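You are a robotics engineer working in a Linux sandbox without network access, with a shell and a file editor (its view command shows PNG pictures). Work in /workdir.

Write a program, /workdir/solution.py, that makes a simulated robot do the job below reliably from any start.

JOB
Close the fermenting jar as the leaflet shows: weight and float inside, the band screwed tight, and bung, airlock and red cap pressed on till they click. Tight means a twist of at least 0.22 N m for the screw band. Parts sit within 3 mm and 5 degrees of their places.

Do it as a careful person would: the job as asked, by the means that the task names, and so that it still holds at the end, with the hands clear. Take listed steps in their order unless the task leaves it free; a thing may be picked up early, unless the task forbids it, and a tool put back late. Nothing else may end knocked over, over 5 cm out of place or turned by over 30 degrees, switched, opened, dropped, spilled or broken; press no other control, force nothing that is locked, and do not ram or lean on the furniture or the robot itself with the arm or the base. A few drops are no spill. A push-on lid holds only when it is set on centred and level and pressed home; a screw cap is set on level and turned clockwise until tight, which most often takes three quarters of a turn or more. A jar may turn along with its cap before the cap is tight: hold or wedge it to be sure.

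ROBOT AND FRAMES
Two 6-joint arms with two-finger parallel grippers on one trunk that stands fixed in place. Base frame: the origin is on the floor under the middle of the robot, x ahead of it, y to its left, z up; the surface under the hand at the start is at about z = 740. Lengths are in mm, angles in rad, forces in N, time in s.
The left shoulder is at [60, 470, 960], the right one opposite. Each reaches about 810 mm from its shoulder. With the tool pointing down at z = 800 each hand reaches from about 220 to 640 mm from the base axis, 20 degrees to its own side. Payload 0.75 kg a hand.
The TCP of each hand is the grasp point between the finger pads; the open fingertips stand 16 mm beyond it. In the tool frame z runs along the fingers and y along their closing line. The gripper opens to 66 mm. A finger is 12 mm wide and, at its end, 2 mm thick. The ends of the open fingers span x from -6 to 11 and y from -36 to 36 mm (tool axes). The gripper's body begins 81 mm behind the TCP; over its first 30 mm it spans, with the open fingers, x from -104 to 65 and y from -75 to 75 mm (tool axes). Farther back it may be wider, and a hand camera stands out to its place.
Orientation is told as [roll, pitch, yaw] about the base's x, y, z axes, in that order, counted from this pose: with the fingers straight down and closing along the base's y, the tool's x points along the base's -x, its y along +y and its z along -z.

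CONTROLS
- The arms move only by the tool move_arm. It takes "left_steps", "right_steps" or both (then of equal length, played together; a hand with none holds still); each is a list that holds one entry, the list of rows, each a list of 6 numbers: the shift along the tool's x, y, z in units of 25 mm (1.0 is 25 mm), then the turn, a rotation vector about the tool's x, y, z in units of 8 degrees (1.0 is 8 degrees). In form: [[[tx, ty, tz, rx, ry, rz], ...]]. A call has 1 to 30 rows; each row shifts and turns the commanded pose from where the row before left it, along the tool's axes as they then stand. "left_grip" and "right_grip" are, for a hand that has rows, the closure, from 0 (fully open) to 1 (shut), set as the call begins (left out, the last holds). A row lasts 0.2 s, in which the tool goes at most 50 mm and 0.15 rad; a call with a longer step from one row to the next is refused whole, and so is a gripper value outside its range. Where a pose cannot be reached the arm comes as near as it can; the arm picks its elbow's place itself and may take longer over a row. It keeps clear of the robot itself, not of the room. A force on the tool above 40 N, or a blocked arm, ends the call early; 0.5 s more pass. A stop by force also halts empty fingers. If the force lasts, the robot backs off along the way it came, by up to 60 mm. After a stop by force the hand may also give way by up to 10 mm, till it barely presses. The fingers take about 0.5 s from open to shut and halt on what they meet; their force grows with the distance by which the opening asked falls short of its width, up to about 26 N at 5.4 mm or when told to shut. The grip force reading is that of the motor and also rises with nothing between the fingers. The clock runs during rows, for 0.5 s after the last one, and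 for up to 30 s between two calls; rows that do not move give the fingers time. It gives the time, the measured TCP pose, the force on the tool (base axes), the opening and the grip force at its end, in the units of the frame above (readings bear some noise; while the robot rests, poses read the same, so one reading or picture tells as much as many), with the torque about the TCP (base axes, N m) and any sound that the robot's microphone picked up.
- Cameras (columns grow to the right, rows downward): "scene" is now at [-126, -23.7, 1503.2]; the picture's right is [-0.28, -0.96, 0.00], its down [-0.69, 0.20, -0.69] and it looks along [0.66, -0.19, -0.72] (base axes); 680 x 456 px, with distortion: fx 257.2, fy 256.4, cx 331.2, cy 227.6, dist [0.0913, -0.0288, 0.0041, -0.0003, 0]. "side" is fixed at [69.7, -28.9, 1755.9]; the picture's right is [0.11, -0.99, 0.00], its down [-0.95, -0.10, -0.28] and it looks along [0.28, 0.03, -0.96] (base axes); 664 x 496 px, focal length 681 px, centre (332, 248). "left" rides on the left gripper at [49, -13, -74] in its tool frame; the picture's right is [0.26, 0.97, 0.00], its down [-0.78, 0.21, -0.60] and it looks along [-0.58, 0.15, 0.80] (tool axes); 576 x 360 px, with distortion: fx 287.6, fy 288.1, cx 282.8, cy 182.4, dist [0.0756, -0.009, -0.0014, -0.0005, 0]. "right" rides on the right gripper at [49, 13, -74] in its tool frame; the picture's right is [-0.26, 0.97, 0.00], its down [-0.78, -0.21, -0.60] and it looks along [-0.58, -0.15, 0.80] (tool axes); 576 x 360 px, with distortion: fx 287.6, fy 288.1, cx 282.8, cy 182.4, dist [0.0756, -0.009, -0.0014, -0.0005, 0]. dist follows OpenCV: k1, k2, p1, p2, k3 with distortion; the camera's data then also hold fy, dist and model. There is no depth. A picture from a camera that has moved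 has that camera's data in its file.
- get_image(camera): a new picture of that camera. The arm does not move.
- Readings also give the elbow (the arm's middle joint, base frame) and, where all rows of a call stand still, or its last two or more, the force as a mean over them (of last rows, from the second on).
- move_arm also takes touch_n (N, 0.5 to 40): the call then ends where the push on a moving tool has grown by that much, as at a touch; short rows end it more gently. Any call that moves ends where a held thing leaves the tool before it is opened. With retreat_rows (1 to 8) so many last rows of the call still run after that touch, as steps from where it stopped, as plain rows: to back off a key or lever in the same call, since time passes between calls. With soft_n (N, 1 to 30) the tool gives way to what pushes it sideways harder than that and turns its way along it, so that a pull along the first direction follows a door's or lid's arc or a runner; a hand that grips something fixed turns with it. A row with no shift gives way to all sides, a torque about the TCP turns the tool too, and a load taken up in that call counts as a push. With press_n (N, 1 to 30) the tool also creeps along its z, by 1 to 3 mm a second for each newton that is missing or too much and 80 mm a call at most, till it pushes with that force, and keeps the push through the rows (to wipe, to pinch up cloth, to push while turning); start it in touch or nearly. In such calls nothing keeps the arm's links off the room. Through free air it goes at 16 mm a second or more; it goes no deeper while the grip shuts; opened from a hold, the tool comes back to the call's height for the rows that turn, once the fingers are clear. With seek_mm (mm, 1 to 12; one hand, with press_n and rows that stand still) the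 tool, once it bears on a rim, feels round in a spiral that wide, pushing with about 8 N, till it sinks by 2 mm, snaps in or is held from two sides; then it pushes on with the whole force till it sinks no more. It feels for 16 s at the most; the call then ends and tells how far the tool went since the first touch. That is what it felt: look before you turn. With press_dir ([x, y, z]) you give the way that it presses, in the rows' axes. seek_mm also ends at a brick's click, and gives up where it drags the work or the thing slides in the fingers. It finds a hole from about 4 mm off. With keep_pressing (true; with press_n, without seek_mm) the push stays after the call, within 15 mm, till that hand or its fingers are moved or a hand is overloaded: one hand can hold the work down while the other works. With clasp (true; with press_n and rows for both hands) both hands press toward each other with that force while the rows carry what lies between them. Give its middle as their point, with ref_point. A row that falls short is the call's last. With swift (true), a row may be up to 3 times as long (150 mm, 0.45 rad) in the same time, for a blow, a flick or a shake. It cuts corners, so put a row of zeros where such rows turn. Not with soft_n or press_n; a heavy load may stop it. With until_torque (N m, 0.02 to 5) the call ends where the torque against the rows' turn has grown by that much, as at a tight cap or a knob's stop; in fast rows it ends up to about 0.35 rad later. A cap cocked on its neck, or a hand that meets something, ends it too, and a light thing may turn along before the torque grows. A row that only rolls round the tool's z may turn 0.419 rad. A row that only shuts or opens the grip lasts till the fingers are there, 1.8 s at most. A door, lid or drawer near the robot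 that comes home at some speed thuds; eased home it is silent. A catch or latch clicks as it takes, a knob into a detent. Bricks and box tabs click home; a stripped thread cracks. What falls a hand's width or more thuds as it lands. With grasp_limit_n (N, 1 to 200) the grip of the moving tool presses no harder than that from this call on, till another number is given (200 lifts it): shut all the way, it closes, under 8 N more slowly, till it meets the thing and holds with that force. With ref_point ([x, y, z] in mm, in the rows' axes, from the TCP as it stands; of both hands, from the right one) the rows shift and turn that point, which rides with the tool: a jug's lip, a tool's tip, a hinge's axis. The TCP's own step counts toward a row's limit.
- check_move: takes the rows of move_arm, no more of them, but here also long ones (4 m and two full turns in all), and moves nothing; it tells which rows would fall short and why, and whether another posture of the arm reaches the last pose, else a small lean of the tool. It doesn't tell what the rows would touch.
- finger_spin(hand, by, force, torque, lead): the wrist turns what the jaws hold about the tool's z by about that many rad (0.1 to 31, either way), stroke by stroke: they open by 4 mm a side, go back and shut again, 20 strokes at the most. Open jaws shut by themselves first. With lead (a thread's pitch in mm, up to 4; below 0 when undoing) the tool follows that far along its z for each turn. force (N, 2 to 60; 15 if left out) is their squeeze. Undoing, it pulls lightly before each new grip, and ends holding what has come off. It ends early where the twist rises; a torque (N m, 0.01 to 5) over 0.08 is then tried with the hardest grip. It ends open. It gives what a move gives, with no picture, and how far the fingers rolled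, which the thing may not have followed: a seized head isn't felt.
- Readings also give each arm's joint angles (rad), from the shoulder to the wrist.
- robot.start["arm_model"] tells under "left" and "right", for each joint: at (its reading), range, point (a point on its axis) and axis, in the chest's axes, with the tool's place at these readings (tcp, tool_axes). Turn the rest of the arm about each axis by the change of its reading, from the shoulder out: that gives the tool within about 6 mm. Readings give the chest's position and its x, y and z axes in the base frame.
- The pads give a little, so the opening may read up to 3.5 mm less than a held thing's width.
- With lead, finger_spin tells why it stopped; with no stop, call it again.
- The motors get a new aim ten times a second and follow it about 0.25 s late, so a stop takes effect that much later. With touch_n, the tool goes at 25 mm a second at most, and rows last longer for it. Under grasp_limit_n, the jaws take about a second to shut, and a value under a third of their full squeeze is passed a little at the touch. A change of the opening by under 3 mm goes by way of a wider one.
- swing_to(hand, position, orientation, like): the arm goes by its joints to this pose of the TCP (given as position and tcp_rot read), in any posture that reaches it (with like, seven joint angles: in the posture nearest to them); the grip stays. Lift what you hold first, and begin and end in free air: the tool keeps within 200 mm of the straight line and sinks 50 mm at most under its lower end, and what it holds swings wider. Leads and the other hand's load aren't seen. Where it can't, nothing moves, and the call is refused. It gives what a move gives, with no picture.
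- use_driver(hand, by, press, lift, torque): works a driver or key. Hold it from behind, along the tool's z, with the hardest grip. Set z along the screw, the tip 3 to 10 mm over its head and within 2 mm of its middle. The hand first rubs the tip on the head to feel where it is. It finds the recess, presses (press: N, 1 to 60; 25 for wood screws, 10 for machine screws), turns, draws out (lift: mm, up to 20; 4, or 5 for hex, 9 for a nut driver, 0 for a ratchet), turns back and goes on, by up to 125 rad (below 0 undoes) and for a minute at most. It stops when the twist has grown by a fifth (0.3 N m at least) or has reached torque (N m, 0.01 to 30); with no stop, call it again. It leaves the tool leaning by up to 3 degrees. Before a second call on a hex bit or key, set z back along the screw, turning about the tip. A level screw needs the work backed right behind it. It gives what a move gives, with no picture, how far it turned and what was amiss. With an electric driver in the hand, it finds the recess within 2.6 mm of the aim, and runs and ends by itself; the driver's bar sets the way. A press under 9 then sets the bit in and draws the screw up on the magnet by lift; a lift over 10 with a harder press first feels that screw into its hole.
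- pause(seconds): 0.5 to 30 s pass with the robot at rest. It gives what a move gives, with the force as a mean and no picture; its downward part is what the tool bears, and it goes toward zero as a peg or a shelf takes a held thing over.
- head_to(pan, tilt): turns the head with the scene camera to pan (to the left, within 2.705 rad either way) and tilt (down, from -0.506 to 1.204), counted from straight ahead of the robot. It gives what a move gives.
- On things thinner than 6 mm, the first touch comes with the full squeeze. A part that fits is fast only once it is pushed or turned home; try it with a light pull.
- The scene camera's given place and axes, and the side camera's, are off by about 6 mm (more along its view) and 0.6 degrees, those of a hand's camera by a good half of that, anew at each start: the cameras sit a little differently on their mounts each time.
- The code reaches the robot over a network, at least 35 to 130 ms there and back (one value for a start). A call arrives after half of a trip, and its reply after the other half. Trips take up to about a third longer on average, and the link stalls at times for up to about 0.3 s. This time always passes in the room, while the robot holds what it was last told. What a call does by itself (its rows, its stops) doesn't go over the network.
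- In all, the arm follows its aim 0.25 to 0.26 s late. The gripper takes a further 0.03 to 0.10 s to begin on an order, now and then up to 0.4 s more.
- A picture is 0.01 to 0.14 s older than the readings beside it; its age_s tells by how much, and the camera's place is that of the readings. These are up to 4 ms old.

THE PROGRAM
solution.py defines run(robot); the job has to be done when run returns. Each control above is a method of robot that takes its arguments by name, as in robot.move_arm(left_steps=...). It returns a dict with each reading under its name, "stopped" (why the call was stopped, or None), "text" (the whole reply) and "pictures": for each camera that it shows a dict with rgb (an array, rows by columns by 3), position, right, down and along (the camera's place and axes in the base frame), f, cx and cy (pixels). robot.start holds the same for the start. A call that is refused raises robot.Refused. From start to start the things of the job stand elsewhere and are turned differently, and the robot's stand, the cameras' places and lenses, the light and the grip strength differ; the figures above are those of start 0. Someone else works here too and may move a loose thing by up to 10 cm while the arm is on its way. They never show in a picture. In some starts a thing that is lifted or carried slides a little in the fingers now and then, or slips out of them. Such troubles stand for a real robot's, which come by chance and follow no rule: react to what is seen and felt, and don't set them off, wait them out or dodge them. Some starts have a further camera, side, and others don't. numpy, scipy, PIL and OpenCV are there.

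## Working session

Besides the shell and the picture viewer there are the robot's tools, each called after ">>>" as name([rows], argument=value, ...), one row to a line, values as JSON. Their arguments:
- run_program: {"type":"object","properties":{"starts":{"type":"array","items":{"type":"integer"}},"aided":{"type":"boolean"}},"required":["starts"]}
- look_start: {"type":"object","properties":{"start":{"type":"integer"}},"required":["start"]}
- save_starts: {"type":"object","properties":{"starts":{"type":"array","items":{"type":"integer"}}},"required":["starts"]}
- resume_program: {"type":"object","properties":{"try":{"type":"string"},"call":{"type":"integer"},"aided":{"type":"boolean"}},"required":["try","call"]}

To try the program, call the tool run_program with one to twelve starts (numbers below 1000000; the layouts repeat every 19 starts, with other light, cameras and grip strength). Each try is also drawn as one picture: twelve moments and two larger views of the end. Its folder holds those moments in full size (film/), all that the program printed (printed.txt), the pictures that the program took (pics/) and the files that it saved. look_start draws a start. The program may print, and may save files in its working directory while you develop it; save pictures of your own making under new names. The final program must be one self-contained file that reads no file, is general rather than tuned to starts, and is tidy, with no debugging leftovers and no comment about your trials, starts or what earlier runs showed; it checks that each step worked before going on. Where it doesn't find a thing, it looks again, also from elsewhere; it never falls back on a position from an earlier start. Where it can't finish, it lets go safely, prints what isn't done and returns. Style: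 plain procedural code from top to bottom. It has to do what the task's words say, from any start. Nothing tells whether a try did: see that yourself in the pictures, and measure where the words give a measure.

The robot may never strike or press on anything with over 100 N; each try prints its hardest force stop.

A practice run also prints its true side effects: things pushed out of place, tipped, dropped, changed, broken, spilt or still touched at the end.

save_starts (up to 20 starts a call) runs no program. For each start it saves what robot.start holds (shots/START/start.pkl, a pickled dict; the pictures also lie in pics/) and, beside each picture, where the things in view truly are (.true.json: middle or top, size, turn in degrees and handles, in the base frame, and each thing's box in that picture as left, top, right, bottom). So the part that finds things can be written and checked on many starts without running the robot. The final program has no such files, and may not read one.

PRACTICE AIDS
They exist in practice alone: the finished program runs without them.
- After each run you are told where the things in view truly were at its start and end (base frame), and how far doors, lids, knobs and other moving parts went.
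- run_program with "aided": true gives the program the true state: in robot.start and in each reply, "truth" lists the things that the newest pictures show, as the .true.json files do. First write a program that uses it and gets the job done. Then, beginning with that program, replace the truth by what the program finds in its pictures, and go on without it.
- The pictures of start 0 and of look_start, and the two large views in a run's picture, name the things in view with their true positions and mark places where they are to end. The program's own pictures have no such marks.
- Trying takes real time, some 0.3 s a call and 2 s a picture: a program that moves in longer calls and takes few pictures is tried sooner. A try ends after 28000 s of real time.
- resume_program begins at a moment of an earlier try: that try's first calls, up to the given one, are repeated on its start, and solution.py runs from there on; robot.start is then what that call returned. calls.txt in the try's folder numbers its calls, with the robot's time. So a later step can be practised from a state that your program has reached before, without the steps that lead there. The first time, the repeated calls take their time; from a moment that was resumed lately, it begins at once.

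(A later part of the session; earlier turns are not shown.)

```bash
cd /workdir && wc -l src/*.py && cat src/10_head.py src/20_arm.py
```

```text
  103 src/10_head.py
  215 src/20_arm.py
  135 src/30_see.py
  131 src/40_calib.py
  225 src/50_parts.py
  142 src/60_plan.py
  137 src/70_look.py
  326 src/80_work.py
   68 src/90_run.py
 1482 total
"""Close the fermenting jar: weight, lid, screw band, bung, airlock, float and red cap.

Lengths are in mm and angles in rad. Both arms are first calibrated on the parts board. One hand
then fits each part while the camera of the other hand watches from the side.
"""
import cv2
import numpy as np
from scipy.optimize import least_squares
from scipy.spatial.transform import Rotation

TABLE_Z = 740.0
BOARD = np.array([250.0, 160.0, 18.0])
UP = np.array([0.0, 0.0, 1.0])

SIDE = {"left": -1.0, "right": 1.0}
OTHER = {"left": "right", "right": "left"}
SHOULDER = {hand: np.array([60.0, -470.0 * side, 960.0]) for hand, side in SIDE.items()}
UPPER_ARM, FOREARM, WRIST, KINK = 305.9, 300.0, 199.8, 0.196
DOWN = np.diag([-1.0, 1.0, -1.0])
FLANGE = np.array([[0.0, 0.0, 1.0], [0.0, 1.0, 0.0], [-1.0, 0.0, 0.0]])
TIP = np.array([4.6, 0.0, 16.0])
ON_AXIS = np.array([0.0, 0.0, 16.0])
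HEEL = np.array([8.5, 0.0, 16.0])
FULL_OPENING = 66.0
STIFFNESS = np.array([60.0, 265.0, 250.0, 90.0, 270.0, 10.0]) * 1000
# How far a motor's aim leads its joint while the joint falls (first row) or rises (second row).
# The shoulder's lead also grows with how far upper arm, forearm and hand are stretched out.
LEAD = np.array([[-2.5, -2.4, -14.0, 0.0, -7.0, 0.0], [3.0, 8.5, -1.0, 0.0, 1.0, 0.0]]) / 1000
SAG = np.outer([1.0, 0.42], [24.0, 16.0, 8.0]) / 1000
LEAD_RANGE = np.array([8.0, 12.0, 10.0, 0.0, 8.0, 0.0]) / 1000
LEARNING = np.array([0.6, 0.55, 0.6, 0.0, 0.4, 0.0])

# The four corners of a fingertip and of the finger 40 mm back, y counted outward from its pad.
FINGER = np.array([[[9.54, 1.71, 16], [9.54, -0.05, 16], [-0.29, -0.05, 16], [-0.29, 1.71, 16]],
                   [[17.39, 19.52, -24], [17.39, 3.98, -24], [-14.77, 3.98, -24], [-14.77, 19.52, -24]]])

# Every part is round. Its profile runs through (radius, height), outward along the bottom first.
PROFILE = {
    "jar": [(0, 4.7), (30, 4.7), (31.2, 6), (31.2, 98.2), (0, 98.2)],
    "weight": [(0, 0), (23.2, 0), (23.2, 7.7), (21.3, 10), (6.9, 10), (6.9, 24), (5.5, 25.5), (0, 25.5)],
    "lid": [(7.5, 0), (24.3, 0.2), (24.3, 5.8), (28.5, 5.8), (28.5, 8.8), (11.8, 8.8), (11.8, 17.6), (7.5, 17.2)],
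    "band": [(29.5, 0), (31.7, 0), (31.7, 16.5), (30.3, 18), (23.4, 18), (23.4, 16), (29.5, 16)],
    "bung": [(4.7, 0), (5.7, 0), (7.2, 3.5), (7.2, 12), (11.6, 12), (11.6, 24), (4.7, 24)],
    "airlock": [(0, 0), (3, 0), (4, 2.5), (4, 12), (7, 12), (7, 24.5), (16, 26), (16, 76), (0, 76)],
    "float": [(0, 0), (11.9, 0), (11.9, 39), (10, 41), (0, 41)],
    "cap": [(0, 0), (18.6, 0), (18.6, 12), (0, 12)],
}
COLOUR = {"jar": "orange", "weight": "blue", "lid": "white", "band": "yellow", "bung": "black",
          "airlock": "pale blue", "float": "yellow", "cap": "red"}
# These are known by the border of their colour alone, amplified so many times.
GLASSY = {"jar": 60, "airlock": 160}
EDGE_DOUBT = 3.0
JAR_RADIUS, JAR_HEIGHT, STEM = 35.0, 135.0, 12.0
JAR_WEIGHT = 4.5

ORDER = ("weight", "lid", "band", "bung", "airlock", "float", "cap")
STEPS = ("calibration", "jar's place", *ORDER[:3], "screwing", *ORDER[3:])
TRIES = 5
# What each part sits on, how high its foot then is over that one's foot, how much higher it
# first touches, and how far it may lie to the side and tilt when it is seated.
SEAT = {"weight": ("jar", 99, 36, 2.0, 0.02), "lid": ("jar", 129, 6, 0.2, 0.005),
        "band": ("lid", -2, 11, 0.2, 0.005), "bung": ("lid", 6, 12, 0.4, 0.01),
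        "airlock": ("bung", 12, 12, 0.4, 0.02), "float": ("airlock", 29, 47, 1.5, 0.03),
        "cap": ("airlock", 69, 7, 1.5, 0.03)}
THREAD_TRAVEL = 5.0
# The torque in N m at which the band counts as tight, the wrist's friction included.
TIGHT = 0.32
# How high over its seat a part is let go. The float drops the last bit, where the fingers cannot follow.
RELEASE = {"weight": 2.0, "lid": 0.5, "band": 0.5, "bung": 3.0, "airlock": 4.0, "float": 20.0, "cap": 1.5}
# A push on the cap also reaches the airlock, so the cap is tried first.
CLICKING = ("bung", "cap", "airlock")
SLENDER = ("bung", "airlock", "float")
# Steps of the push that makes a part click, and a squeeze so light that the part can then right itself.
PUSH_STEP = {"bung": 2.5, "airlock": 1.5}
LIGHT_SQUEEZE = 6
# Height of the fingertips over the part's foot, width when held, opening on the way in, squeeze.
GRASP = {"jar": (119, 58.5, 66, 200), "weight": (18, 13.5, 21, 200), "lid": (13, 22, 40, 200),
         "band": (7, 62, 66, 200), "bung": (16, 23, 40, 200), "airlock": (38, 31, 50, 9),
         "float": (33, 23, 40, 200), "cap": (5.5, 36.5, 54, 200)}
# The tool's leans, the best first. With the weight the fingers have to enter the jar's neck.
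LEANS = (0.5, 0.6, 0.4, 0.7, 0.3, 0.8, 0.2, 0.9)
STEEP_LEANS = (0.25, 0.15, 0.35, 0.45)
TOPPLED_LEANS = (0.2, 0.4, 0.6, -0.6, 0.5, -0.5, 0.0, 0.7, -0.7, -0.3)
FLATTEST_LEAN = 1.15
# Points of the gripper's body and fingers, in tool axes.
HAND = np.array([(x, y, z) for x in (-104, -62, -20, 22, 65) for y in (-75, -38, 0, 38, 75) for z in (-81, -111)]
                + [(x, y, z) for z in (-30, -55) for x in (-20, 20) for y in (-50, 50)]
                + [(50, y, z) for y in (-35, 35) for z in (-150, -200)])

# Where to look for a lost thing: from its last place, and from the board's middle.
NEARBY = ((0, 0), (-80, 0), (50, 80), (50, -80))
ALL_OVER = ((50, 200), (50, -50), (100, 350), (150, 50), (50, -220), (-80, 150), (-80, -100))
GRID_STEP = 4.0
GRID = np.dstack(np.meshgrid(np.arange(180, 700, GRID_STEP), np.arange(-540, 420, GRID_STEP), indexing="ij"))

link = {}
arms = {}
board = {}
things = {}
lost = []
done = []


# ---------------------------------------------------------------- geometry

def unit(vector):
    return vector / np.maximum(np.linalg.norm(vector, axis=-1, keepdims=True), 1e-9)


def turn(vector):
    return Rotation.from_rotvec(vector).as_matrix()


def about(axis, angle):
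    """Rotation about the x (0), y (1) or z (2) axis."""
    i, j = (axis + 1) % 3, (axis + 2) % 3
    matrix = np.eye(3)
    matrix[i, i] = matrix[j, j] = np.cos(angle)
    matrix[j, i], matrix[i, j] = np.sin(angle), -np.sin(angle)
    return matrix


def apart(a, b):
    """Horizontal distance."""
    return np.linalg.norm(np.asarray(a)[..., :2] - np.asarray(b)[..., :2], axis=-1)


def at_height(point, z):
    return np.array([point[0], point[1], z])


def forward(hand, q):
    """Place and axes of the tool for six joint angles."""
    side = SIDE[hand]
    axes = about(2, side * q[0]) @ about(1, q[1])
    place = SHOULDER[hand] + axes @ about(1, KINK)[:, 2] * UPPER_ARM
    axes = axes @ about(1, q[2] - np.pi / 2)
    place = place + axes[:, 0] * FOREARM
    axes = axes @ about(0, side * q[3]) @ about(1, q[4]) @ about(0, side * q[5])
    return place + axes[:, 0] * WRIST, axes @ FLANGE


def inverse(hand, point, lean, roll=0.0, ref=TIP):
    """Joint angles that put the tool's point ref there, the tool leaning away from the shoulder."""
    lever = about(1, -lean) @ DOWN @ about(2, roll) @ (ref + WRIST * UP)
    away = point - SHOULDER[hand]
    out = np.sqrt(max(away[0] ** 2 + away[1] ** 2 - lever[1] ** 2, 1.0))
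    azimuth = np.arctan2(away[1], away[0]) - np.arctan2(lever[1], out)
    r, h = out - lever[0], away[2] - lever[2]
    cosine = (r * r + h * h - UPPER_ARM ** 2 - FOREARM ** 2) / (2 * UPPER_ARM * FOREARM)
    bend = np.arccos(np.clip(cosine, -1, 1))
    lift = np.arctan2(r, h) - np.arctan2(FOREARM * np.sin(bend), UPPER_ARM + FOREARM * np.cos(bend))
    return np.array([SIDE[hand] * azimuth, lift - KINK, bend + KINK, 0.0,
                     np.pi - lean - lift - bend, SIDE[hand] * roll])


def reaches(hand, point, lean, roll=0.0, ref=TIP, bend=0.5):
    """Whether the arm gets there with its elbow still bent that much."""
    q = inverse(hand, point, lean, roll, ref)
    return bend + KINK < q[2] < 2.9 and -1.0 < q[1] < 1.15 and -1.7 < q[4] < 2.1


# ---------------------------------------------------------------- moving the arms

def call(control, **arguments):
    """Use a control of the robot; keep its readings, and count the clicks and pops that it heard."""
    reply = getattr(link["robot"], control)(**arguments)
    if "left_position" in reply:
        link["reply"] = reply
    heard = reply.get("heard") or ""
    link["clicks"] += heard.count("snap")
    link["pops"] += heard.count("pop")
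    return reply


def reading(hand, name):
    return np.array(link["reply"][f"{hand}_{name}"], float)


def joints(hand):
    """The joint readings, refined by the finer reading of the tool's place."""
    q = np.delete(reading(hand, "joint angles"), 2)
    miss = reading(hand, "position") - forward(hand, q)[0]
    return q + np.linalg.pinv(levers(hand, q, np.zeros(3)), rcond=0.05) @ miss


def levers(hand, q, ref):
    """How far the tool's point ref moves for each rad of each joint."""
    poses = [forward(hand, q + step) for step in np.eye(7, 6, -1) * 1e-5]
    points = np.array([place + axes @ ref for place, axes in poses])
    return (points[1:] - points[0]).T / 1e-5


def pose(hand):
    return forward(hand, joints(hand) + arms[hand]["offset"])


def where(hand, ref=TIP):
    place, axes = pose(hand)
    return place + axes @ ref


def attitude(hand):
    """Lean and roll of the tool."""
    q = joints(hand) + arms[hand]["offset"]
    axes = about(2, -SIDE[hand] * q[0]) @ forward(hand, q)[1]
    return np.arctan2(axes[0, 2], -axes[2, 2]), np.arctan2(axes[1, 0], axes[1, 1])


def planar(hand, point, ref):
    """Joint angles at which waist, shoulder and wrist alone have brought the tool's point ref there."""
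    q, offset = joints(hand), arms[hand]["offset"]
    q[[3, 5]] = arms[hand]["aim"][[3, 5]]
    for _ in range(3):
        place, axes = forward(hand, q + offset)
        q[[0, 1, 4]] += np.linalg.solve(levers(hand, q + offset, ref)[:, [0, 1, 4]], point - place - axes @ ref)
    return q


def held(hand):
    return arms[hand]["load"] and arms[hand]["load"]["name"]


def aim_for(hand, q, sense=0.0, push=0.0):
    """The motors' aim for joints that fall (sense -1), rest or rise (1) while the tool pushes down with so many N."""
    lead = LEAD + arms[hand]["lead"]
    lead[:, 1] -= SAG @ np.sin(np.cumsum([q[1] + KINK, q[2] - KINK, q[4]]))
    strain = (JAR_WEIGHT * (held(hand) == "jar") - push) * levers(hand, q, ON_AXIS)[2] / STIFFNESS
    return q + (1 - sense) / 2 * lead[0] + (1 + sense) / 2 * lead[1] + strain


def swing(hand, q):
    """Go by the joints. This also tells where the motors aim."""
    aim = aim_for(hand, q)
    place, axes = forward(hand, aim)
    call("swing_to", hand=hand, position=place.tolist(), like=np.insert(aim, 2, 0.0).tolist(),
         orientation=Rotation.from_matrix(axes @ DOWN).as_euler("xyz").tolist())
    arms[hand]["aim"] = aim


def play(hand, aims, opening=None, **options):
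    """Send a series of joint aims as rows. Tells whether they ran through."""
    arm = arms[hand]
    rows = []
    for aim in aims:
        row = row_between(hand, arm["aim"], aim)
        count = 2 + int(max(np.linalg.norm(row[:3]) / 1.8, np.linalg.norm(row[3:])))
        series = np.linspace(arm["aim"], aim, count)
        rows += [row_between(hand, *pair) for pair in zip(series, series[1:])]
        arm["aim"] = aim
    if opening is not None:
        options[f"{hand}_grip"] = float(np.clip(1 - opening / FULL_OPENING, 0, 1))
    for first in range(0, len(rows), 30):
        if call("move_arm", **{f"{hand}_steps": [rows[first:first + 30]]}, **options)["stopped"]:
            swing(hand, joints(hand))
            return False
    return True


def row_between(hand, first, second):
    (start, axes), (end, turned) = forward(hand, first), forward(hand, second)
    spin = Rotation.from_matrix(axes.T @ turned).as_rotvec()
    return np.r_[(end - start) @ axes / 25, np.degrees(spin) / 8].tolist()


def drive(hand, path, ref=TIP, learn=True, **options):
    """Follow a joint path, each motor leading by its friction, and end with the motors at ease.
    In free air, what the joints then miss corrects their leads."""
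    steps = np.diff(path, axis=0)
    senses = np.sign(steps) * (np.abs(steps) > 1e-5)
    aims = [aim_for(hand, q, sense) for q, sense in zip(path, [senses[0], *senses])]
    if np.abs(steps[0]).max() < 0.015:
        del aims[0]
    if not play(hand, aims + [aims[-1], aim_for(hand, path[-1])], **options):
        raise RuntimeError(f"the {hand} arm was stopped on its way")
    if learn and held(hand) != "jar":
        miss = path[-1] - planar(hand, where(hand, ref), ref)
        shares = 0.75 * np.abs(senses[-1]) + np.outer([-0.25, 0.25], senses[-1])
        arms[hand]["lead"] = np.clip(arms[hand]["lead"] + LEARNING * shares * miss, -LEAD_RANGE, LEAD_RANGE)


def move(hand, point, lean, roll=0.0, ref=TIP, step=25.0, **options):
    """Bring the tool's point ref there in a straight line."""
    if not reaches(hand, point, lean, roll, ref, bend=0.2):
        raise RuntimeError(f"the {hand} arm cannot reach {np.round(point)}")
    start, end = np.r_[where(hand, ref), attitude(hand)], np.r_[point, lean, roll]
    count = 2 + int(np.linalg.norm((end - start) / [step, step, step, 0.08, 0.12]))
    path = [inverse(hand, s[:3], s[3], s[4], ref) for s in np.linspace(start, end, count)]
    drive(hand, path - arms[hand]["offset"], ref, **options)


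def nudge(hand, shift, ref=TIP, **options):
    """A small shift by the waist, shoulder and wrist; the elbow, which sticks, stays as it is."""
    start, end = (planar(hand, where(hand, ref) + each, ref) for each in (0.0, shift))
    effect = np.abs(end - start) * np.linalg.norm(levers(hand, start, ref), axis=0)
    drive(hand, [start, np.where(effect > [0.3, 0.5, 0, 0, 0.3, 0], end, start)], ref, **options)


def settle(hand, point, ref=TIP, within=0.5):
    """Nudge the tool's point ref until it is there. Tells whether it got there."""
    for _ in range(8):
        miss = point - where(hand, ref)
        if np.hypot(*miss[:2]) < within and abs(miss[2]) < 2 * within:
            return True
        nudge(hand, miss, ref)
    return False


def grip(hand, opening, force=200):
    """Set the opening of the fingers; gives the width at which they stand."""
    play(hand, [arms[hand]["aim"]] * (5 if force > 8 else 9), opening=opening, grasp_limit_n=force)
    return float(reading(hand, "grip_width"))


def park_place(hand):
    return np.array([330.0, -430.0 * SIDE[hand], 1040.0])
```

```bash
cd /workdir && cat src/80_work.py src/90_run.py
```

```text
# ---------------------------------------------------------------- handling the parts

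def lower(hand, target, ref=TIP, step=4.0, patience=2, **options):
    """Feel the way down. Ends at a sound or where the hand is held up; tells how much is left."""
    stalls, sounds = 0, (link["clicks"], link["pops"])
    for _ in range(30):
        before = where(hand, ref)
        miss = target - before
        if miss[2] > -0.8 or stalls >= patience or (link["clicks"], link["pops"]) != sounds:
            break
        miss[2] = max(miss[2], -step) - stalls * step / 2
        nudge(hand, miss, ref, learn=False, **options)
        stalls = stalls + 1 if before[2] - where(hand, ref)[2] < 0.4 else 0
    return where(hand, ref)[2] - target[2]


def stand_off(hand, point, lean, roll=0.0):
    """From here the hand's camera has a clear view of the point."""
    camera = forward(hand, inverse(hand, point, lean, roll))[1] @ (arms[hand]["mount"]["place"] * [1, 0, 1] - TIP)
    return point + at_height(0.43 * camera, 30)


def inspect(hand, name, lean, roll=0.0):
    """Look at a thing from close by, with the hand turned as for picking it up."""
    part, top = things[name], bulk(things[name])[0]
    make_way(hand, top)
    back = 60 * ahead(hand, top) * (name == "jar")
    travel(hand, stand_off(hand, top, lean, roll) - back, lean, roll, opening=FULL_OPENING)
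    guesses = [body(name, part["foot"], part["axis"])]
    if toppled(part):
        middle = part["foot"] + np.mean(girth(name)) * part["axis"]
        guesses += [each for lying in (False, True) for each in postures(name, at_height(middle, ground(middle)), lying)]
    part = recognise([look(hand)], guesses)
    if part["match"] < 0.4:
        lose(name)
    things[name] = part


def pick(hand, name, lean, roll=0.0):
    """Bring the fingers down round the thing and shut them."""
    part, (_, width, opening, squeeze) = things[name], GRASP[name]
    tip = grasp_point(part) + 3 * (np.sin(lean) * ahead(hand, part["foot"]) - np.cos(lean) * UP)
    tip[2] = max(tip[2], ground(tip) + 6)
    above = at_height(tip, bulk(part)[0][2] + 10 + 25 * abs(np.sin(lean) * np.sin(roll)))
    move(hand, above + 4 * UP, lean, roll, opening=opening)
    settle(hand, above, within=0.6 if opening - width < 8 else 1.2)
    if lower(hand, tip, step=9) > 3 + 2 * toppled(part) or abs(grip(hand, 0, squeeze) - width) > 4:
        grip(hand, opening)
        rise(hand, 25)
        lose(name)
    keep_load(hand, part)
    if toppled(part):
        gripped = arms[hand]["load"]
        gripped.update(foot=gripped["foot"] * [1, 0, 1], axis=unit(gripped["axis"] * [1, 0, 1]))


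def check_hold(hand):
    name = held(hand)
    if reading(hand, "grip_width") < GRASP[name][1] - 7:
        things[name] = body(name, at_height(where(hand), ground(where(hand))))
        arms[hand]["load"] = None
        lose(name)


def let_go(hand):
    """Open the fingers and lift them clear of the thing."""
    part = things[held(hand)] = load(hand)
    grip(hand, GRASP[part["name"]][2])
    arms[hand]["load"] = None
    rise(hand, bulk(part)[0][2] - where(hand)[2] + (32 if part["name"] == "weight" else 18))


def set_down(hand):
    """Put what the hand holds on a free spot."""
    check_hold(hand)
    foot, lean, roll = free_spot(hand)
    make_way(hand, foot)
    travel(hand, foot + 20 * UP, lean, roll, arms[hand]["load"]["foot"])
    check_hold(hand)
    lower(hand, foot - UP, arms[hand]["load"]["foot"])
    let_go(hand)


def fetch(name):
    """Pick a part up so that it can be held upright, and give the hand that has it."""
    for _ in range(7):
        hand, lean, roll = best_way(name)
        expected = things[name]["axis"]
        inspect(hand, name, lean, roll)
        if things[name]["axis"] @ expected > np.cos(0.15):
            pick(hand, name, lean, roll)
            rise(hand, 25)
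            check_hold(hand)
            if upright(hand, 0)[0] < FLATTEST_LEAN + 0.1:
                return hand
            set_down(hand)
    raise RuntimeError(f"the {name} could not be taken upright")


def arrange_jar():
    """If need be, set the jar where the hands can do the remaining steps."""
    if not loose() or ("band" in done and "screwing" not in done):
        return
    place, hand, lean = best_place()
    if hand is None:
        return
    park(OTHER[hand])
    inspect(hand, "jar", lean)
    pick(hand, "jar", lean)
    start = where(hand)
    end = start + at_height(place - things["jar"]["foot"], 0)
    lift = (jar_hurdle(np.linspace(start, end, 20), 8).max() + 16) * UP
    nudge(hand, 12 * UP)
    for point in (start + lift, end + lift, end + 12 * UP):
        move(hand, point, lean, step=14)
        check_hold(hand)
    lower(hand, end - UP, step=5)
    let_go(hand)
    things["jar"] = body("jar", place)


def seat_of(name, parts):
    support = parts[SEAT[name][0]]
    if name == "float":
        return support["foot"] + size("airlock")[1] * support["axis"] - SEAT[name][2] * UP
    return support["foot"] + (level(name) - level(support["name"])) * support["axis"]


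def upright(hand, to_go):
    """Lean and roll at which the part in the hand stands upright once it is lowered that far."""
    x, y, z = arms[hand]["load"]["axis"]
    lean = np.arctan2(np.hypot(x, y), -z) + 0.7 * to_go / apart(where(hand), SHOULDER[hand])
    return lean, float(np.clip(np.arctan2(y, -x), -0.4, 0.4))


def take_aim(hand, name):
    """Measure the part in the hand and its seat; gives the seat and the part's foot in tool axes.
    A tall part may have swung between the fingers."""
    check_hold(hand)
    part, tip = load(hand), where(hand)
    swings = [turn(angle * pose(hand)[1][:, 1]) for angle in ((0, -0.14, 0.14) if size(name)[1] > 40 else (0,))]
    parts = observe(hand, [dict(part, foot=tip + each @ (part["foot"] - tip), axis=each @ part["axis"]) for each in swings])
    if parts[name]["match"] < 0.35:
        raise RuntimeError(f"the {name} has shifted in the fingers")
    keep_load(hand, parts[name])
    return seat_of(name, parts), arms[hand]["load"]["foot"]


def bring_over(hand, name):
    """Carry the part to over its seat, with the other hand watching."""
    entrance = things["jar"]["foot"] + (level(name) + SEAT[name][2]) * UP
    if apart(where(OTHER[hand]), entrance) < 150:
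        watch(OTHER[hand])
    travel(hand, stand_off(hand, entrance, LEANS[0]), *upright(hand, 0), ref=arms[hand]["load"]["foot"])
    watch(OTHER[hand])
    return take_aim(hand, name)


def insert(hand, name):
    """Line the part up just over its seat and lower it till it has entered; gives seat and foot."""
    entry = SEAT[name][2]
    seat, ref = bring_over(hand, name)
    for _ in range(7):
        if apart(where(hand, ref), seat) > 6 or load(hand)["axis"][2] < np.cos(0.045):
            move(hand, seat + (entry + 16) * UP, *upright(hand, min(entry, 12) + 16), ref, step=15)
            settle(hand, seat + (entry + 9) * UP, ref, within=2.5)
        settle(hand, seat + (entry + 4) * UP, ref, within=1.0)
        seat, ref = take_aim(hand, name)
        if apart(where(hand, ref), seat) < 4 and load(hand)["axis"][2] > np.cos(0.06):
            settle(hand, seat + (entry + 3) * UP, ref, within=0.6)
            if lower(hand, seat + (entry - 6) * UP, ref, step=3.5) < 2.8:
                return seat, ref
            nudge(hand, 4 * UP, ref, learn=False)
    raise RuntimeError(f"the {name} could not be brought into its seat")


def is_seated(hand, name):
    """Look whether a part that was let go on the jar sits in its place."""
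    watch(hand, 75, [name])
    watch(OTHER[hand])
    seat = things["jar"]["foot"] + level(name) * UP
    parts = observe(hand, [body(name, foot, slack=(3.0, 3.0, 0.02)) for foot in (seat, things[name]["foot"])])
    if parts[name]["match"] < 0.35 and name not in done:
        lose(name)
    things[name] = parts[name]
    miss = parts[name]["foot"] - seat_of(name, parts)
    return (np.hypot(*miss[:2]) < (2.2 if name == "weight" else 4) and abs(miss[2]) < 2.8
            and parts[name]["axis"][2] > np.cos(0.085))


def fit_part(name):
    """Fetch a part and set it in its place."""
    if things[name]["foot"][2] > TABLE_Z + 90 and is_seated(best_way(name)[0], name):
        return
    hand = fetch(name)
    clicks = link["clicks"]
    seat, ref = insert(hand, name)
    if lower(hand, seat + RELEASE[name] * UP, ref, step=8 if name in ("weight", "float") else 3.5) > 4:
        rise(hand, 25)
        raise RuntimeError(f"the {name} was held up in its seat")
    if name == "weight":
        settle(hand, seat + RELEASE[name] * UP, ref, within=0.7)
    if name in PUSH_STEP and link["clicks"] == clicks:
        push_home(hand, name, ref)
    let_go(hand)
    if (name not in PUSH_STEP or link["clicks"] == clicks) and not is_seated(hand, name):
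        raise RuntimeError(f"the {name} does not sit in its place")


def push_home(hand, name, ref):
    lower(hand, where(hand, ref) - 12 * UP, ref, step=PUSH_STEP[name], patience=4, grasp_limit_n=LIGHT_SQUEEZE)


def touch_band(hand, roll):
    """Set the fingertips on the band's top, with the tool on the band's axis."""
    watch(OTHER[hand], 235)
    top = things["jar"]["foot"] + (level("band") + size("band")[1]) * UP
    travel(hand, top + 28 * UP, 0.0, attitude(hand)[1], ON_AXIS, opening=50)
    move(hand, top + 24 * UP, 0.0, roll, ON_AXIS)
    band = observe(hand, [body("band", top - (size("band")[1] + 2) * UP)])["band"]
    top = band["foot"] + size("band")[1] * UP
    move(hand, top + 12 * UP, 0.0, roll, ON_AXIS)
    settle(hand, top + 5 * UP, ON_AXIS, within=0.6)
    lower(hand, top - 4 * UP, ON_AXIS, step=3)


def twist(hand, q, angle, push):
    """Turn the tool on clockwise from the joints q while it pushes down; gives the torque in N m."""
    q[5] += SIDE[hand] * angle
    aim = aim_for(hand, q, push=push)
    if not play(hand, [aim] * 3):
        raise RuntimeError(f"the {hand} arm was stopped at the band")
    strain = SIDE[hand] * (aim[5] - joints(hand)[5]) * STIFFNESS[5] / 1000
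    return (strain + reading(hand, "wrist_torque")[2]) / 2


def screw_band():
    """Turn the band with the fingertips on its top, till it is tight. Their push holds the jar against the table."""
    hand = max(SIDE, key=lambda each: screwing_ease(each, things["jar"]["foot"]))
    for stroke in range(3):
        touch_band(hand, -2.9)
        q, torques, push = planar(hand, where(hand, ON_AXIS), ON_AXIS), [0.0], 20 + 6 * stroke
        twist(hand, q, 0.0, push / 2)
        twist(hand, q, 0.0, push)
        for angle in [0.3] * 19 if stroke else [1.14] * 5:
            torques.append(twist(hand, q, angle, push))
            if min(torques[-2:]) > TIGHT:
                break
        twist(hand, q, -0.03, push)
        twist(hand, q, 0.0, 0)
        rise(hand, 30)
        if min(torques[-2:]) > TIGHT:
            break
    done.append("screwing")
    if min(torques[-2:]) <= TIGHT or not is_seated(hand, "band"):
        done.remove("screwing")
        raise RuntimeError("the band is not screwed down tight")


def pressing_hand(z, lean):
    jar = things["jar"]["foot"]
    return max(SIDE, key=lambda hand: min(spare_reach(hand, jar, z, lean), 60) - apart(jar, SHOULDER[hand]) / 100)


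def press_by_sides(name):
    """Take a part that stands in its seat by its sides, and push it down till it clicks."""
    height, width, opening, _ = GRASP[name]
    lean, clicks = 1.1, link["clicks"]
    tip = things["jar"]["foot"] + (level(name) + height + 2) * UP
    hand = pressing_hand(tip[2], lean)
    back = 10 * UP - 60 * ahead(hand, tip)
    watch(OTHER[hand])
    travel(hand, at_height(tip + back, stack_top(fitted()) + 20), 0.8, opening=FULL_OPENING)
    move(hand, tip + back, lean)
    part = observe(hand)[name]
    tip = part["foot"] + (height + 2.5) * part["axis"] + 4 * ahead(hand, tip)
    move(hand, tip + UP, lean, step=15, opening=opening)
    settle(hand, tip, within=0.6)
    if abs(grip(hand, 0, LIGHT_SQUEEZE) - width) < 4 and link["clicks"] == clicks:
        push_home(hand, name, TIP)
    grip(hand, FULL_OPENING)
    move(hand, tip + back, lean, learn=False)
    move(hand, at_height(tip + back, stack_top(fitted()) + 20), 0.8)


def press_cap():
    """Tap the cap's middle with the shut fingers, a little harder each time, till it clicks."""
    jar = things["jar"]["foot"]
    hand = pressing_hand(stack_top(ORDER) + 20, LEANS[0])
    lean = next((each for each in LEANS if spare_reach(hand, jar, stack_top(ORDER) + 20, each) > 25), LEANS[-1])
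    watch(OTHER[hand])
    travel(hand, stand_off(hand, at_height(jar, stack_top(ORDER)), lean), lean, opening=FULL_OPENING)
    cap = observe(hand)["cap"]
    top = cap["foot"] + size("cap")[1] * cap["axis"]
    move(hand, top + 18 * UP, lean, ref=HEEL, opening=4)
    for gap in (13, 9, 5):
        settle(hand, top + gap * UP, HEEL, within=0.2 * gap)
    sounds = link["clicks"], link["pops"]
    for depth in np.arange(0, 12, 1.0):
        start = planar(hand, where(hand, HEEL), HEEL)
        down = start + np.eye(6)[1] * (top[2] - depth - where(hand, HEEL)[2]) / levers(hand, start, HEEL)[2, 1]
        drive(hand, [start, (start + down) / 2, down - np.eye(6)[1] * 1e-4, down, start], learn=False)
        if (link["clicks"], link["pops"]) != sounds:
            break
        settle(hand, top + 5 * UP, HEEL, within=1.5)
    rise(hand, 25)


def secure(pops):
    """Press until each clicking part that is fitted has clicked. After a pop, begin at the lowest."""
    wanted = [name for name in fitted() if name in CLICKING]
    doubtful = wanted[-1:]
    for _ in range(9):
        if link["clicks"] - link["pops"] >= len(wanted):
            return
        if link["pops"] > pops or not doubtful:
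            doubtful, pops = list(wanted), link["pops"]
        name = doubtful.pop(0)
        if name == "cap":
            press_cap()
        else:
            press_by_sides(name)
    raise RuntimeError(f"not all of these have clicked: {', '.join(wanted)}")




# ---------------------------------------------------------------- the job

def wake(robot):
    link.update(robot=robot, reply=robot.start, clicks=0, pops=0, gap=np.zeros(3))
    for state in (board, things, done):
        state.clear()
    lost[:] = ["jar", *ORDER]
    for hand in SIDE:
        arms[hand] = {"offset": np.zeros(6), "lead": np.zeros((2, 6)), "load": None, "aim": joints(hand)}
        (place, axes), view = pose(hand), as_view(robot.start["pictures"][hand])
        arms[hand]["mount"] = {"place": (view["place"] - place) @ axes, "axes": axes.T @ view["axes"]}


def withdraw(hand):
    """Bring the hand clear of the things; it keeps what it holds."""
    if not held(hand) and reading(hand, "finger_force") > 2:
        grip(hand, FULL_OPENING)
    park(hand)


def take_stock():
    """After a trouble: look for what is lost, free the hands and see that all is within their reach."""
    for hand in SIDE:
        withdraw(hand)
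    if "calibration" in done:
        survey([])
        for hand in filter(held, SIDE):
            set_down(hand)
        arrange_jar()


def do_step(step):
    pops = link["pops"]
    if step == "calibration":
        get_bearings()
    elif step == "jar's place":
        arrange_jar()
    elif step == "screwing":
        screw_band()
    elif step not in done:
        fit_part(step)
    if step not in done:
        done.append(step)
    secure(pops)


def succeeds(action, *arguments):
    """Do something, and report a trouble that stops it."""
    try:
        action(*arguments)
    except (RuntimeError, link["robot"].Refused) as trouble:
        print(f"Trouble: {trouble}")
        return False
    return True


def run(robot):
    wake(robot)
    for number, step in enumerate(STEPS):
        if not any((attempt == 0 or succeeds(take_stock)) and succeeds(do_step, step) for attempt in range(TRIES)):
            print(f"Not done: {', '.join(STEPS[number:])}")
            break
    for hand in SIDE:
        if held(hand):
            succeeds(set_down, hand)
        succeeds(withdraw, hand)
```

```bash
cd /workdir && cat src/30_see.py src/40_calib.py
```

```text
# ---------------------------------------------------------------- pictures

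def as_view(picture):
    u, _, v = np.linalg.svd(np.array([picture["right"], picture["down"], picture["along"]]).T)
    image = cv2.GaussianBlur(np.asarray(picture["rgb"], np.float32), (0, 0), 0.7)
    return {"place": np.array(picture["position"], float), "axes": u @ v, "image": image,
            "focal": np.array([picture["f"], picture.get("fy", picture["f"])]),
            "centre": np.array([picture["cx"], picture["cy"]]),
            "dist": np.array(picture.get("dist", np.zeros(5))), "tints": {}, "grain": grain(image),
            "free": np.pad(np.ones(np.subtract(image.shape[:2], 8), np.float32), 4)}


def look(hand):
    """A picture of a hand's camera, with the camera's calibrated pose."""
    view = as_view(call("get_image", camera=hand)["pictures"][hand])
    view["hand"] = hand
    view["arms"] = {each: (joints(each), float(reading(each, "grip_width"))) for each in SIDE}
    return locate_view(view)


def camera_pose(hand, q, offset, mount):
    place, axes = forward(hand, q + offset)
    return {"place": place + axes @ mount["place"], "axes": axes @ mount["axes"]}


def locate_view(view):
    """Set the camera's pose from the calibration, and blank out the fingers of both hands."""
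    own = view["hand"]
    view.update(camera_pose(own, view["arms"][own][0], arms[own]["offset"], arms[own]["mount"]))
    view["free"][4:-4, 4:-4] = 1
    height, width = view["free"].shape
    for hand, (q, opening) in view["arms"].items():
        place, axes = forward(hand, q + arms[hand]["offset"])
        for side in (1, -1):
            corners = place + finger_corners(opening, side, 1.55) @ axes.T
            if ((corners - view["place"]) @ view["axes"][:, 2]).min() > 10:
                pixels = project(view, corners)
                if hand == own:
                    pixels = np.vstack([pixels, [width * (side > 0), height]])
                hull = cv2.convexHull(np.round(pixels).astype(np.int32))
                cv2.fillConvexPoly(view["free"], hull, 0)
                cv2.polylines(view["free"], [hull], True, 0, 6)
    return view


def finger_corners(opening, side, length):
    """The corners of a fingertip and of a cut through the finger farther back, in tool axes."""
    corners = np.vstack([FINGER[0], FINGER[0] + length * (FINGER[1] - FINGER[0])])
    return (corners + [0, opening / 2, 0]) * [1, side, 1]


def project(view, points):
    return lens(view, (points - view["place"]) @ view["axes"])


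def lens(view, seen):
    k1, k2, p1, p2, k3 = view["dist"]
    depth = np.maximum(seen[..., 2], 1e-3)
    x, y = np.clip(seen[..., 0] / depth, -1.5, 1.5), np.clip(seen[..., 1] / depth, -1.1, 1.1)
    square = x * x + y * y
    gain = 1 + square * (k1 + square * (k2 + square * k3))
    bent = [x * gain + 2 * p1 * x * y + p2 * (square + 2 * x * x),
            y * gain + 2 * p2 * x * y + p1 * (square + 2 * y * y)]
    return np.stack(bent, axis=-1) * view["focal"] + view["centre"]


def sample(image, pixels, border=cv2.BORDER_CONSTANT):
    if not len(pixels):
        return np.zeros(pixels.shape[:-1] + image.shape[2:])
    grid = pixels.reshape(len(pixels), -1, 2).astype(np.float32)
    values = cv2.remap(image, grid, None, cv2.INTER_LINEAR, borderMode=border)
    return values.reshape(pixels.shape[:-1] + image.shape[2:])


def tint(view, colour):
    """How much each pixel has of a colour, whatever the exposure and the colour cast."""
    if not view["tints"]:
        pixels = view["image"][::4, ::4].reshape(-1, 3) + 8
        pale = pixels[pixels[:, 2] >= np.percentile(pixels[:, 2], 70)]
        r, g, b = np.moveaxis((view["image"] + 8) / np.median(pale, axis=0), -1, 0)
        red, yellow, blue = (r - g) / (r + g), (g - b) / (g + b), (b - r) / (b + r + 0.25)
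        view["tints"].update({
            "red": np.clip(3 * (red - yellow) - 0.4, 0, 1), "yellow": np.clip(2 * yellow - 3 * np.abs(red), 0, 1),
            "orange": np.clip(np.minimum(-3 * blue, 5 * yellow), 0, 2), "wood": np.clip(2 * (r - b), 0, 1.5),
            "blue": np.clip(3 * blue, 0, 1), "pale blue": np.clip(6 * blue, -2, 1.2),
            "white": np.clip(np.minimum(r, b), 0, 1.5), "black": np.clip(1.5 - 2 * np.maximum(r, b), 0, 1)})
    return view["tints"][colour]


def grain(image):
    """The direction of the edges as a doubled angle, of length 1 where an edge is clear."""
    dy, dx = np.gradient(cv2.GaussianBlur(image, (0, 0), 1.0), axis=(0, 1))
    power = (dx * dx + dy * dy).sum(axis=-1, keepdims=True) + 9
    return np.dstack([(dx * dx - dy * dy).sum(axis=-1), 2 * (dx * dy).sum(axis=-1)]) / power


def doubled(normals):
    return np.stack([normals[:, 0] ** 2 - normals[:, 1] ** 2, 2 * normals[:, 0] * normals[:, 1]], -1)


def trace(view, points, tangents, outward):
    """Pixels of points on an outline, and the outline's outward normals in the picture."""
    pixels = project(view, points)
    along = unit(project(view, points + 0.1 * tangents) - pixels)
    normals = along[:, ::-1] * [1, -1]
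    sense = ((project(view, points + 0.1 * outward) - pixels) * normals).sum(axis=1)
    return pixels, normals * np.where(sense < 0, -1, 1)[:, None]


def edges(image, pixels, normals, reach):
    """The edge near each pixel along its normal, with a weight. A grey image must fall outward."""
    steps = np.arange(-reach - 1, reach + 1.01, 0.5)
    lines = pixels[:, None] + steps[:, None] * normals[:, None]
    along = (normals[:, ::-1] * [1, -1])[:, None]
    values = sum(sample(image, lines + k * along, cv2.BORDER_REPLICATE) for k in (-1.5, 0, 1.5)) / 3
    fall = values[:, :-2] - values[:, 2:]
    fall = np.maximum(fall, 0) if image.ndim == 2 else np.linalg.norm(fall, axis=-1)
    before, here, after = fall[:, :-2], fall[:, 1:-1], fall[:, 2:]
    merit = (here >= before) * (here > after) * np.sqrt(here) * np.exp(-(steps[2:-2] / reach) ** 2)
    best = np.arange(len(pixels)), merit.argmax(axis=1)
    curve = np.minimum(before[best] - 2 * here[best] + after[best], -1e-6)
    shift = steps[2:-2][best[1]] + 0.25 * np.clip((before[best] - after[best]) / curve, -1, 1)
    return pixels + shift[:, None] * normals, (merit[best] > 0) * np.clip((here[best] - 2.5) / 12, 0, 1)


def from_above(views, maps, z):
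    """The mean of the views' maps over a level grid at height z, as far as it is seen."""
    total, count = 0.0, 0.1 * len(views)
    for view, values in zip(views, maps):
        pixels = project(view, np.dstack([GRID, np.broadcast_to(z, GRID.shape[:2])]))
        seen = sample(view["free"], pixels)
        total, count = total + seen * sample(values, pixels), count + seen
    return (total / count).astype(np.float32)


# ---------------------------------------------------------------- calibration on the board

def find_board():
    """Find the wooden board roughly with the head's camera, turning the head if need be."""
    span = np.arange(-45, 46) * GRID_STEP
    cells = np.dstack(np.meshgrid(span, span, indexing="ij"))
    for pan in (0.0, -0.4, 0.4):
        call("head_to", pan=pan, tilt=0.9)
        view = as_view(call("get_image", camera="scene")["pictures"]["scene"])
        wood = from_above([view], [np.minimum(tint(view, "wood"), 0.9)], TABLE_Z + BOARD[2])
        guesses = []
        for yaw in np.arange(0, np.pi, 0.04):
            beyond = (np.abs(cells @ about(2, yaw)[:2, :2]) - BOARD[:2] / 2).max(axis=-1)
            score = cv2.filter2D(wood, -1, contrast_kernel(beyond, 24))
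            guesses.append((score.max(), *GRID.reshape(-1, 2)[score.argmax()], yaw))
        if max(guesses)[0] > 0.2:
            board["pose"] = np.array(max(guesses)[1:])
            return
    raise RuntimeError("the parts board was not found")


def contrast_kernel(beyond, rim):
    """Weights that compare the inside of a shape with a rim around it."""
    inside, around = beyond < 0, (beyond > 0) & (beyond < rim)
    return (inside / inside.sum() - around / around.sum()).astype(np.float32)


def beyond_board(points):
    """Distance outside the board's edge, below 0 on the board."""
    local = (np.asarray(points)[..., :2] - board["pose"][:2]) @ about(2, board["pose"][2])[:2, :2]
    over = np.abs(local) - BOARD[:2] / 2
    return np.linalg.norm(np.maximum(over, 0), axis=-1) + np.minimum(over.max(axis=-1), 0)


def ground(points):
    return TABLE_Z + BOARD[2] * (beyond_board(points) < 0)


def on_board(view, board_pose):
    """The view with its camera's pose counted from the board."""
    axes = about(2, board_pose[2])
    return dict(view, place=(view["place"] - at_height(board_pose, TABLE_Z)) @ axes, axes=axes.T @ view["axes"])


def board_outline(view):
    """Where the wood meets the background: lower edges on the near sides, upper ones on the far."""
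    lines = []
    for k in range(4):
        outward, along = about(2, k * np.pi / 2).T[:2]
        middle = outward * BOARD / 2
        middle[2] = 0.0 if (view["place"] - middle) @ outward > 0 else BOARD[2]
        lines += [(middle + t * along * BOARD, along, outward) for t in np.linspace(-0.47, 0.47, 25)]
    return np.moveaxis(lines, 1, 0)


def finger_outline(opening):
    lines = []
    for side in (1, -1):
        corners = finger_corners(opening, side, 1.0)
        for a, b, last in ((0, 4, 0.8), (2, 6, 0.8), (1, 2, 0.8)):
            along, outward = corners[b] - corners[a], corners[[a, b]].mean(axis=0) - corners.mean(axis=0)
            lines += [(corners[a] + t * along, unit(along), unit(outward)) for t in np.linspace(0.15, last, 30)]
    return np.moveaxis(lines, 1, 0)


def swivel(view, wood):
    """The view turned so that the board's outline falls on the edges of the wood."""
    outline = board_outline(view)
    normals = trace(view, *outline)[1]
    slope = np.dstack(np.gradient(cv2.GaussianBlur(wood, (0, 0), 4))[::-1])
    slope *= view["free"][..., None] / (np.linalg.norm(slope, axis=-1, keepdims=True) + 3)
    span = np.arange(-0.2, 0.201, 0.0125)
    turns = turn(np.stack(np.meshgrid(span, span, np.arange(-0.12, 0.13, 0.04)), -1).reshape(-1, 3))
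    pixels = lens(view, (outline[0] - view["place"]) @ view["axes"] @ turns)
    return dict(view, axes=view["axes"] @ turns[(sample(slope, pixels) * normals).sum(axis=(1, 2)).argmin()])


def calibrate(views):
    """Fit joint offsets, camera mounts and the board's pose to the edges of board and fingers."""
    spread = np.r_[30, 30, 0.1, np.tile(np.repeat([0.04, 0.04, 4.0, 0.007], 3), 2)]
    woods = [90 * tint(view, "wood") for view in views]
    steady = {}
    for hand in SIDE:
        own = [view for view in views if view["hand"] == hand]
        dark = -np.mean([view["image"].max(axis=-1) for view in own], axis=0)
        steady[hand] = own[0], dark, finger_outline(np.mean([view["arms"][hand][1] for view in own]))

    def model(x):
        change = x * spread
        fitted = {hand: {"offset": arms[hand]["offset"] + part[:6],
                         "mount": {"place": arms[hand]["mount"]["place"] + part[6:9],
                                   "axes": turn(part[9:]) @ arms[hand]["mount"]["axes"]}}
                  for hand, part in zip(SIDE, change[3:].reshape(2, 12))}
        return board["pose"] + change[:3], fitted

    def cameras(x):
        board_pose, fitted = model(x)
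        poses = [camera_pose(v["hand"], v["arms"][v["hand"]][0], **fitted[v["hand"]]) for v in views]
        return ([on_board(dict(view, **each), board_pose) for view, each in zip(views, poses)]
                + [dict(steady[hand][0], **fitted[hand]["mount"]) for hand in SIDE])

    def misses(x, matches):
        return [((project(view, points) - found) * normals).sum(axis=1)
                for view, (points, found, normals) in zip(cameras(x), matches)]

    x = np.zeros(len(spread))
    for number, reach in enumerate((20, 12, 8, 5, 3, 3)):
        matches, weights = [], []
        for k, view in enumerate(cameras(x)):
            if k < len(views):
                view = swivel(view, woods[k]) if number == 0 else view
                image, outline = woods[k], board_outline(view)
            else:
                image, outline = steady[view["hand"]][1:]
            pixels, normals = trace(view, *outline)
            found, weight = edges(image, pixels, normals, reach)
            matches.append((outline[0], found, normals))
            weights.append(weight * (sample(view["free"], found) if k < len(views) else 1))
        weight = trust = np.concatenate(weights)
        for _ in range(3):
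            x = least_squares(lambda x: np.r_[np.concatenate(misses(x, matches)) * trust / 2, x], x, max_nfev=2).x
            miss = np.concatenate(misses(x, matches))
            trust = weight / np.hypot(1, 5 * miss / reach)
    if np.mean((np.abs(miss) < 1.5) * weight) < 0.3:
        return False
    board["pose"], fitted = model(x)
    for hand in SIDE:
        arms[hand].update(fitted[hand])
    return True
```

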